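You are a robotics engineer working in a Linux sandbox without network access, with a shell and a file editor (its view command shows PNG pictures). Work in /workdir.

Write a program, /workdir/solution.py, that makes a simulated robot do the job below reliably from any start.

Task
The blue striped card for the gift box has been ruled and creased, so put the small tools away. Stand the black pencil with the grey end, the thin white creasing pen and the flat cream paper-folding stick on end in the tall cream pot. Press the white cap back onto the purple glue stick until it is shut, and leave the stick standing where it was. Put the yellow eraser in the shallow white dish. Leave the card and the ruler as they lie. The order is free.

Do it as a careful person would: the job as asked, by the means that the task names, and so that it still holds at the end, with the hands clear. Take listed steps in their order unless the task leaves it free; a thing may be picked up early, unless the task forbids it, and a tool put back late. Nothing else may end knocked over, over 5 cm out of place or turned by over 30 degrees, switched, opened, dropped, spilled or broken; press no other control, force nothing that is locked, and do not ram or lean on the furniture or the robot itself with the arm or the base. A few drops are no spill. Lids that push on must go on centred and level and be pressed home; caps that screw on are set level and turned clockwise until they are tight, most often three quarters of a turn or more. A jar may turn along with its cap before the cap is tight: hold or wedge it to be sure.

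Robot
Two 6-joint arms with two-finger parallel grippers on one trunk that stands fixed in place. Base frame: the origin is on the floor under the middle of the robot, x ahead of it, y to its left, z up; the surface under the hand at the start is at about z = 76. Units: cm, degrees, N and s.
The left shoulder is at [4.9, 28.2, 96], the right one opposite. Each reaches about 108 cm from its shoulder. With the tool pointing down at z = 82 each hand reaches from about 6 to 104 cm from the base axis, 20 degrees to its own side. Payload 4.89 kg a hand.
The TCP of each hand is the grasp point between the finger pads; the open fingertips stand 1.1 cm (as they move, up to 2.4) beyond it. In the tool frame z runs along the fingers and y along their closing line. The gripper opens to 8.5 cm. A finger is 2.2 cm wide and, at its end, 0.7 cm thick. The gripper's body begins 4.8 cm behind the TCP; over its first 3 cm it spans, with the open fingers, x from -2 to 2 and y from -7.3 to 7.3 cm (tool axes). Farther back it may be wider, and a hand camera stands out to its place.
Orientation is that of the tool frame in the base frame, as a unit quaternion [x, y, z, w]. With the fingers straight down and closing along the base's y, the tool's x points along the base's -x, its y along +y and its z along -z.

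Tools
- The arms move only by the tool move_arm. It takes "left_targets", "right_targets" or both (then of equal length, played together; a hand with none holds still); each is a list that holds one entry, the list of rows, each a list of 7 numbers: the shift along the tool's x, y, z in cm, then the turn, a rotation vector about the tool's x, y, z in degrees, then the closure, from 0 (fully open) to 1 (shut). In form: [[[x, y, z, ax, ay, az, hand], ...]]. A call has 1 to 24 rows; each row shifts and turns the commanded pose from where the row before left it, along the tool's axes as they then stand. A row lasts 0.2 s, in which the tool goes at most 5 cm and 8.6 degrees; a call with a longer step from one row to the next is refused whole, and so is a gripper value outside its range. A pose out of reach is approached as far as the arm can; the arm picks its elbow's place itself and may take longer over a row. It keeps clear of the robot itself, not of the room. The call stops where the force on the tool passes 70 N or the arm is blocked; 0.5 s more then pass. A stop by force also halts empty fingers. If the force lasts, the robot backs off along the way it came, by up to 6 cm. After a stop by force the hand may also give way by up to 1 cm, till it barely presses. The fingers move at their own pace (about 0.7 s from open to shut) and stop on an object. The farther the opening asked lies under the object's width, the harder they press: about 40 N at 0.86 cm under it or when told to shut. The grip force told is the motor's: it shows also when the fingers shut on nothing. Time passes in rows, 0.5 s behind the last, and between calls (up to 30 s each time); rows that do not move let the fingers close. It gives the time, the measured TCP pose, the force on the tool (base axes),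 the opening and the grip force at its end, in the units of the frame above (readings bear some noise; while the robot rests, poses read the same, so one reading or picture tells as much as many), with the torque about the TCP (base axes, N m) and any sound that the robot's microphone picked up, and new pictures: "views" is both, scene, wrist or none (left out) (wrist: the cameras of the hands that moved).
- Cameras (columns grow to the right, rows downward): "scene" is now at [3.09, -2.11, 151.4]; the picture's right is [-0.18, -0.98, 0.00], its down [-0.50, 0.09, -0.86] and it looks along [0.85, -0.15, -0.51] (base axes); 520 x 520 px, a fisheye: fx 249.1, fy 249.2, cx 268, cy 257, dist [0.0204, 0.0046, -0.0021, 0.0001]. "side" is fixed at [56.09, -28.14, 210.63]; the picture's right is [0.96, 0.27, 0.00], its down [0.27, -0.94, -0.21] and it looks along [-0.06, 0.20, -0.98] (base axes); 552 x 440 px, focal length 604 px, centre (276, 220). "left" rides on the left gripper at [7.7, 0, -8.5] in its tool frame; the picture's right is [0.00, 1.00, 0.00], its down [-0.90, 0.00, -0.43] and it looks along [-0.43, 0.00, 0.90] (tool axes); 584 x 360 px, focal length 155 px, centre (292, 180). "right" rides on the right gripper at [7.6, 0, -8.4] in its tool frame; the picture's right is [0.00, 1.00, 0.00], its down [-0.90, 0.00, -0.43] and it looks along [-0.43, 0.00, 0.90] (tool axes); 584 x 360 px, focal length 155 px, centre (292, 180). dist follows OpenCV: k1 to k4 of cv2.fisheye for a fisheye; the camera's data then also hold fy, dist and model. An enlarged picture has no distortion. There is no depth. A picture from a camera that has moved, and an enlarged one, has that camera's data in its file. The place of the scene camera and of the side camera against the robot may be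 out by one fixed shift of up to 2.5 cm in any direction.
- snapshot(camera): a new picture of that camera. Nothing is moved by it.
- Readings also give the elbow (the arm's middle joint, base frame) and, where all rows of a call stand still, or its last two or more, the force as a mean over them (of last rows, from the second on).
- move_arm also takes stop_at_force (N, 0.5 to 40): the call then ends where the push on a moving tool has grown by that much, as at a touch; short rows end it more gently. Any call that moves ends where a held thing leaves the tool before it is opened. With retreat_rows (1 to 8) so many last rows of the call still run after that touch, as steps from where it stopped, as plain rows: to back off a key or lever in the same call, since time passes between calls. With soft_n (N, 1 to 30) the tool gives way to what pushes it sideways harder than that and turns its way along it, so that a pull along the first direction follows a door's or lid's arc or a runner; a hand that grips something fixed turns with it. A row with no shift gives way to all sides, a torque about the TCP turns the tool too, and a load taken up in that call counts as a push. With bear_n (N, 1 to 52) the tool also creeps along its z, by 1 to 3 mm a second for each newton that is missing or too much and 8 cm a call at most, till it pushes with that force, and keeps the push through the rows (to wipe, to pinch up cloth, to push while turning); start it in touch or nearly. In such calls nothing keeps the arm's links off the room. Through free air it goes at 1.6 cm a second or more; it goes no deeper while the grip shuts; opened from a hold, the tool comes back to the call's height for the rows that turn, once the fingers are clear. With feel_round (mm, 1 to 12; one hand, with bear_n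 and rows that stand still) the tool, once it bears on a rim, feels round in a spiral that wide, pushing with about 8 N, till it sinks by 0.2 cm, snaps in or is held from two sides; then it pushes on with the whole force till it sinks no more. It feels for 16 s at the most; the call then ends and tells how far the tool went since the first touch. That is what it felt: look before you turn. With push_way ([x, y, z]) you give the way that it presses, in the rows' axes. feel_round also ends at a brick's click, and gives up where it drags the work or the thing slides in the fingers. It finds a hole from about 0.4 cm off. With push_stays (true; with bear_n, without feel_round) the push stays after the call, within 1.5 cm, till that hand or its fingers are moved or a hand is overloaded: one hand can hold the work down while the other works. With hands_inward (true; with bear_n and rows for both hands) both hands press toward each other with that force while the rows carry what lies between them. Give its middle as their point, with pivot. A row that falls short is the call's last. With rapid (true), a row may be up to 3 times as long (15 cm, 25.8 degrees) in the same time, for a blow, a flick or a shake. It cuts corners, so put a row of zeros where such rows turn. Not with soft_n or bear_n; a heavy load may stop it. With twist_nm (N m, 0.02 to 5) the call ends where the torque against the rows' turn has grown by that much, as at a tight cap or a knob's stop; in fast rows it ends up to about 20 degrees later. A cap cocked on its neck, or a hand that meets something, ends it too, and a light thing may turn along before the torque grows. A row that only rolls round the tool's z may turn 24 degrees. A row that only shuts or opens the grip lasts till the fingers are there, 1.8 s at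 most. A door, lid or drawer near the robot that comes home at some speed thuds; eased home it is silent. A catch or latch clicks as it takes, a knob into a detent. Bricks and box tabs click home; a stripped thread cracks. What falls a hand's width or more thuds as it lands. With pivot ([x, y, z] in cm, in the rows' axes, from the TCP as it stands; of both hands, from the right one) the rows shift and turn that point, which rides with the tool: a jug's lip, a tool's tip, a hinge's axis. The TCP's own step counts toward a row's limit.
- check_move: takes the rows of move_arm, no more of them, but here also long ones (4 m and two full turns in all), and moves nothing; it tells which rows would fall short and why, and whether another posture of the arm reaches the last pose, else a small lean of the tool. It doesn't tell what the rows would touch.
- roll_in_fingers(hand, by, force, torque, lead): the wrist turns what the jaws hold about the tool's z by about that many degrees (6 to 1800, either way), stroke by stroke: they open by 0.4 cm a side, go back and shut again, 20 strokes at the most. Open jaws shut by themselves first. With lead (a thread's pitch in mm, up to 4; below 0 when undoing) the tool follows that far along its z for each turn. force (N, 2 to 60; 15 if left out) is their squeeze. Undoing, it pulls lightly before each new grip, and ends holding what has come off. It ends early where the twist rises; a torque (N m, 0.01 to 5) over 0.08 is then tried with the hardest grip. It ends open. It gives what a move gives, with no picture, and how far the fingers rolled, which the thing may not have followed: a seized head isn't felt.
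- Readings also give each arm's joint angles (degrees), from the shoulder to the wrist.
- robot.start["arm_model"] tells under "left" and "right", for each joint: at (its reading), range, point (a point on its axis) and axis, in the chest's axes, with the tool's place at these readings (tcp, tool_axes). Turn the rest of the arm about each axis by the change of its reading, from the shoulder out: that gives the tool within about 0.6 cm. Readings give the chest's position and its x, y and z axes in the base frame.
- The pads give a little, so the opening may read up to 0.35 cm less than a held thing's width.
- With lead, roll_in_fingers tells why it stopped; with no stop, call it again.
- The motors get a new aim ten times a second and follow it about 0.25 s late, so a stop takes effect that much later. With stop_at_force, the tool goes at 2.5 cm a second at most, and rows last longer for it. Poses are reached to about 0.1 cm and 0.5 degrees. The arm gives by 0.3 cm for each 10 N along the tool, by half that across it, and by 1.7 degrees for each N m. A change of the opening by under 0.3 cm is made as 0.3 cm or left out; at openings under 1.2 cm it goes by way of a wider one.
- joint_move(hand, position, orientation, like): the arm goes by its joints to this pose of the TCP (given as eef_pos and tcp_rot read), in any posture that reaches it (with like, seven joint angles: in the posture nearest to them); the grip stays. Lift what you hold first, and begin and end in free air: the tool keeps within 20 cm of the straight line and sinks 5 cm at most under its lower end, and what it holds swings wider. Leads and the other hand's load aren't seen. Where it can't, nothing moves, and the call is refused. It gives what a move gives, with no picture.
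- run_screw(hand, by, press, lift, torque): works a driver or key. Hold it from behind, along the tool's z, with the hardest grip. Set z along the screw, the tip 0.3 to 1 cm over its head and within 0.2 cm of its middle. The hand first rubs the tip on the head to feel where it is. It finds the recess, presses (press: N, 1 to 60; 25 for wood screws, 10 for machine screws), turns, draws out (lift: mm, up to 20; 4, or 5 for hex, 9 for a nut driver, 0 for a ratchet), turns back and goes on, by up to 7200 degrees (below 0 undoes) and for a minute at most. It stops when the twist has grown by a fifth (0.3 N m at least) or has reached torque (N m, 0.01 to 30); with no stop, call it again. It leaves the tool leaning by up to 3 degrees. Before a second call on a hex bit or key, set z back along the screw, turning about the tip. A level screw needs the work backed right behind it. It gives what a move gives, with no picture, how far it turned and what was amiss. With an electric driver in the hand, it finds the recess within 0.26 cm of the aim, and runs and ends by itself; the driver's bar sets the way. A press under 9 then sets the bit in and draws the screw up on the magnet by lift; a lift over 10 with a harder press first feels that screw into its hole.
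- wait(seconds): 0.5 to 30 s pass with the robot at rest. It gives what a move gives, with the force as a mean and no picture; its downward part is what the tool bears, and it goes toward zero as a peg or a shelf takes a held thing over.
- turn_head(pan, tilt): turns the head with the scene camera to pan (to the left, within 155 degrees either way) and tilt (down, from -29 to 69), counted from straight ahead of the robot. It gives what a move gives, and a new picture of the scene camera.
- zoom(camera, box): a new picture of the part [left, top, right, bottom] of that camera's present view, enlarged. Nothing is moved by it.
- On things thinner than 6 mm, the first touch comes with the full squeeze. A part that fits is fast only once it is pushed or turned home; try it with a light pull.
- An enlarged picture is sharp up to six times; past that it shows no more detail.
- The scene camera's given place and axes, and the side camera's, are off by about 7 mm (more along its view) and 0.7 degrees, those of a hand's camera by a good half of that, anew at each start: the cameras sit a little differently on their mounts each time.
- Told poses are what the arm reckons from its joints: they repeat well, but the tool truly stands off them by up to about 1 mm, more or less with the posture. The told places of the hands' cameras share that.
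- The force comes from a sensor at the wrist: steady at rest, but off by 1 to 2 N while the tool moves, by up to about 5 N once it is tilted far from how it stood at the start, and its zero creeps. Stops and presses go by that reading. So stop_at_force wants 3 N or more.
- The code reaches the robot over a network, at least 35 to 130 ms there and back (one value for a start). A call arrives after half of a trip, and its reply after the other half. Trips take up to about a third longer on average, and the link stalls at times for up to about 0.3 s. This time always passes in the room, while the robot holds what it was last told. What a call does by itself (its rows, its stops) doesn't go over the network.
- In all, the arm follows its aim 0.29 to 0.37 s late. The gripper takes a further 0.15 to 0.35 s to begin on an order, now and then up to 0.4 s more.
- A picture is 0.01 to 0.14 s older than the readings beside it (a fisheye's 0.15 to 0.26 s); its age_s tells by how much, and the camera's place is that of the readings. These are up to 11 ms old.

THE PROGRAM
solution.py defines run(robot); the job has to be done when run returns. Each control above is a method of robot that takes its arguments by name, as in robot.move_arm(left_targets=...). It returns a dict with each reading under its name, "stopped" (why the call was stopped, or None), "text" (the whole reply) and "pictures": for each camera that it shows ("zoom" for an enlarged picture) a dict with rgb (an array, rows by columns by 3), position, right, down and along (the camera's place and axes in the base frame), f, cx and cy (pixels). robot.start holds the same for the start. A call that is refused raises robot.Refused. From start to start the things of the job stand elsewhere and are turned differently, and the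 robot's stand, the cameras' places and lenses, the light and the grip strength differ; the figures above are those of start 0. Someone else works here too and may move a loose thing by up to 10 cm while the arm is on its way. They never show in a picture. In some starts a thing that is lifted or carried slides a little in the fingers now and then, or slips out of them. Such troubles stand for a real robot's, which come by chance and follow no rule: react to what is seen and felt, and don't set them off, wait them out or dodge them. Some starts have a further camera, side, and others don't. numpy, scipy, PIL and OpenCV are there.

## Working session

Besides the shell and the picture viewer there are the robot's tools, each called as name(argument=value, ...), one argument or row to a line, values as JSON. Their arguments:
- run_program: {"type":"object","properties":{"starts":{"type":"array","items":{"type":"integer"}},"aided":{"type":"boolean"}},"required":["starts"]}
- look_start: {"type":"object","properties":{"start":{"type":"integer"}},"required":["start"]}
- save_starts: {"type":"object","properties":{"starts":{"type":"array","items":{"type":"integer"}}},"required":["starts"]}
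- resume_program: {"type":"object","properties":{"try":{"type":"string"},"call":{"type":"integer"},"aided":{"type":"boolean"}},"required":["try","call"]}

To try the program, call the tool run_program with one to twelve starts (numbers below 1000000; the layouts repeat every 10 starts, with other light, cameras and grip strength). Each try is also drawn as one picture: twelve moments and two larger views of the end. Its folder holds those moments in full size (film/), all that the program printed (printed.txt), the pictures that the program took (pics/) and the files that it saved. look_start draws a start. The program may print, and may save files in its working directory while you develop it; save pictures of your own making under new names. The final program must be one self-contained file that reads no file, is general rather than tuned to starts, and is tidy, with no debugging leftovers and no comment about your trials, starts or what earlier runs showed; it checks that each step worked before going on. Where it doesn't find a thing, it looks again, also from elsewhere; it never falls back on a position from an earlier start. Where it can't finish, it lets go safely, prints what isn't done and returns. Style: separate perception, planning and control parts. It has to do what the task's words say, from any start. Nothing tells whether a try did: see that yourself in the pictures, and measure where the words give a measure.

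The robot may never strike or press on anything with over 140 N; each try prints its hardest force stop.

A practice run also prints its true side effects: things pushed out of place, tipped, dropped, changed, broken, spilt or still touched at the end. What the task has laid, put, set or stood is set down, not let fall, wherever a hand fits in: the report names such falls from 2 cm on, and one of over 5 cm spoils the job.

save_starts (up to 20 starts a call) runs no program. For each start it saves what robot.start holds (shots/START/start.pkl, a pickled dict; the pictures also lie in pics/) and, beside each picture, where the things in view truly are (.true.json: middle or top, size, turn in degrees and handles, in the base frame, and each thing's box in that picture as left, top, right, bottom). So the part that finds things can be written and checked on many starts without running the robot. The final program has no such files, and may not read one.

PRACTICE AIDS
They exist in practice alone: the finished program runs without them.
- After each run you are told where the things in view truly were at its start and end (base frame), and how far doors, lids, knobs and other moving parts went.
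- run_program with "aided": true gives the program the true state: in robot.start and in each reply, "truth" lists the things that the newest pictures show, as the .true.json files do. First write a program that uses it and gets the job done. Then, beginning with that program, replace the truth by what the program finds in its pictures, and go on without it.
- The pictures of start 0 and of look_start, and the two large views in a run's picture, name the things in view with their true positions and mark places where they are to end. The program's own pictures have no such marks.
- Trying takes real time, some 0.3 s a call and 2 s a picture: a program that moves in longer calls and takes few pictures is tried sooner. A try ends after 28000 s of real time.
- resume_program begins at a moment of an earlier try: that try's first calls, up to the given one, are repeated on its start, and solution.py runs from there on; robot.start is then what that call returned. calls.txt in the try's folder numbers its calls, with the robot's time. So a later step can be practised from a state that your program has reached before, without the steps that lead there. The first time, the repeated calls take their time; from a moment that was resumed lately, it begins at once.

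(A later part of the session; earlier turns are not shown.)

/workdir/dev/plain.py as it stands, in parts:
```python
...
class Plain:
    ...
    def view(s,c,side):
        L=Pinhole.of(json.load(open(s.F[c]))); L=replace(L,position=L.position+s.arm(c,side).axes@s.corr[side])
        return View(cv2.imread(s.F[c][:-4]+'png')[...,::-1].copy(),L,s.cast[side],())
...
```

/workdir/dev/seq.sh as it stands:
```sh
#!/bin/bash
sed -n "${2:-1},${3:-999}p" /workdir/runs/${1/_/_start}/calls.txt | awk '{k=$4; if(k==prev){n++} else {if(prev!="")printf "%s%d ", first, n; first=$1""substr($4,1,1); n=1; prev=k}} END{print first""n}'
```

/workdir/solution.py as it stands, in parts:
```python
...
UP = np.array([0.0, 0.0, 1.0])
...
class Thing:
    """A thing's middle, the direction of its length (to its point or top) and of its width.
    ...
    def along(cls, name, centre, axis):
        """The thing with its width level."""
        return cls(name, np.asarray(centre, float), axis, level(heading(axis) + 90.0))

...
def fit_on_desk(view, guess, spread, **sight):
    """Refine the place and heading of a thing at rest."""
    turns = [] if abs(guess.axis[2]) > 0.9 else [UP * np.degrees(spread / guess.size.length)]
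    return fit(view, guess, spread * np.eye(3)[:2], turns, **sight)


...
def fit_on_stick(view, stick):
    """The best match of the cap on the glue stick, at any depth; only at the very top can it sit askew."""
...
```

View /workdir/dev/a.png

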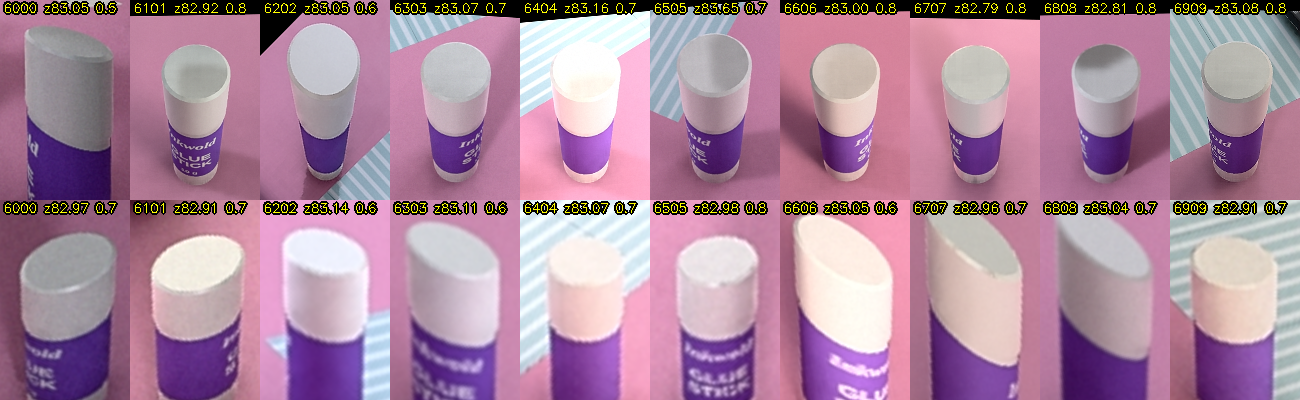

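View /workdir/runs/037_start6707/film.png

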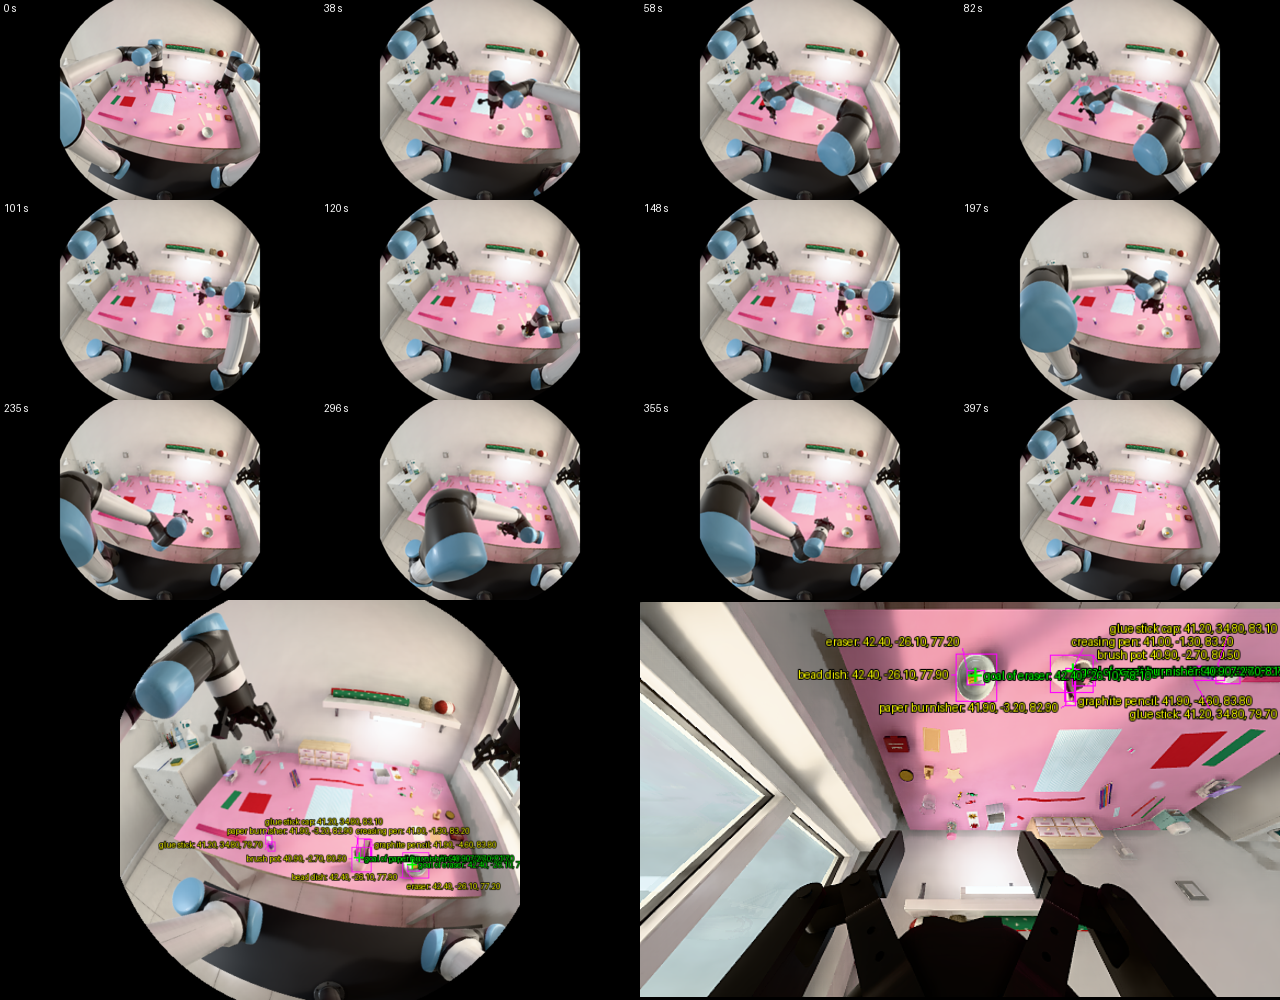

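```bash
cd /workdir/dev && export OMP_NUM_THREADS=1 OPENBLAS_NUM_THREADS=1 && ./seq.sh 037_6505 40 72; cat > x1.py <<'E'
from plain import *
P=Plain('037_6505'); print(P.corr); xy=(61.3,-2.4)
for c in [c for c in P.F if 58<=c<=68]:
    for side in('left','right'):
        v=P.view(c,side); t=fit_on_desk(v,Thing.along('glue stick',[*xy,79.7],UP),0.5); m=fit_on_stick(v,t.thing)
        if m.score>0.6: print(c,side,round(t.score,2),t.thing.centre[:2]-xy,round(m.score,2),round(m.thing.centre[2],2))
E
python x1.py; sed -n 94,107p ../runs/037_start6707/calls.txt | awk '{printf "%s:%s%s ",$1,$2,substr($4,1,1)}'; echo; cmp ../solution.py final_v6.py && echo same
```

```text
40z3 43m1 44z5 49m9 58z2 60m4 64z1 65m2 67z3 70m1 71z2
{'left': array([-0.05,  0.48, -0.27]), 'right': array([-0.56,  0.83,  0.76])}
58 right 0.88 [-0.24 -0.14] 0.78 83.56
64 left 0.6 [-0.15 -0.58] 0.7 83.85
64 right 0.75 [-0.2  -0.12] 0.82 83.05
67 left 0.72 [ 0.06 -0.29] 0.69 83.32
67 right 0.73 [-0.08 -0.24] 0.73 83.11
68 left 0.7 [ 0.06 -0.37] 0.64 83.49
68 right 0.8 [-0.06 -0.21] 0.68 83.02
94:145.7m 95:147.9m 96:148.8m 97:150.6m 98:152.6m 99:154.0m 100:155.3m 101:157.2m 102:158.2m 103:162.6m 104:163.6m 105:166.1m 106:167.5m 107:167.6z 
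same
```

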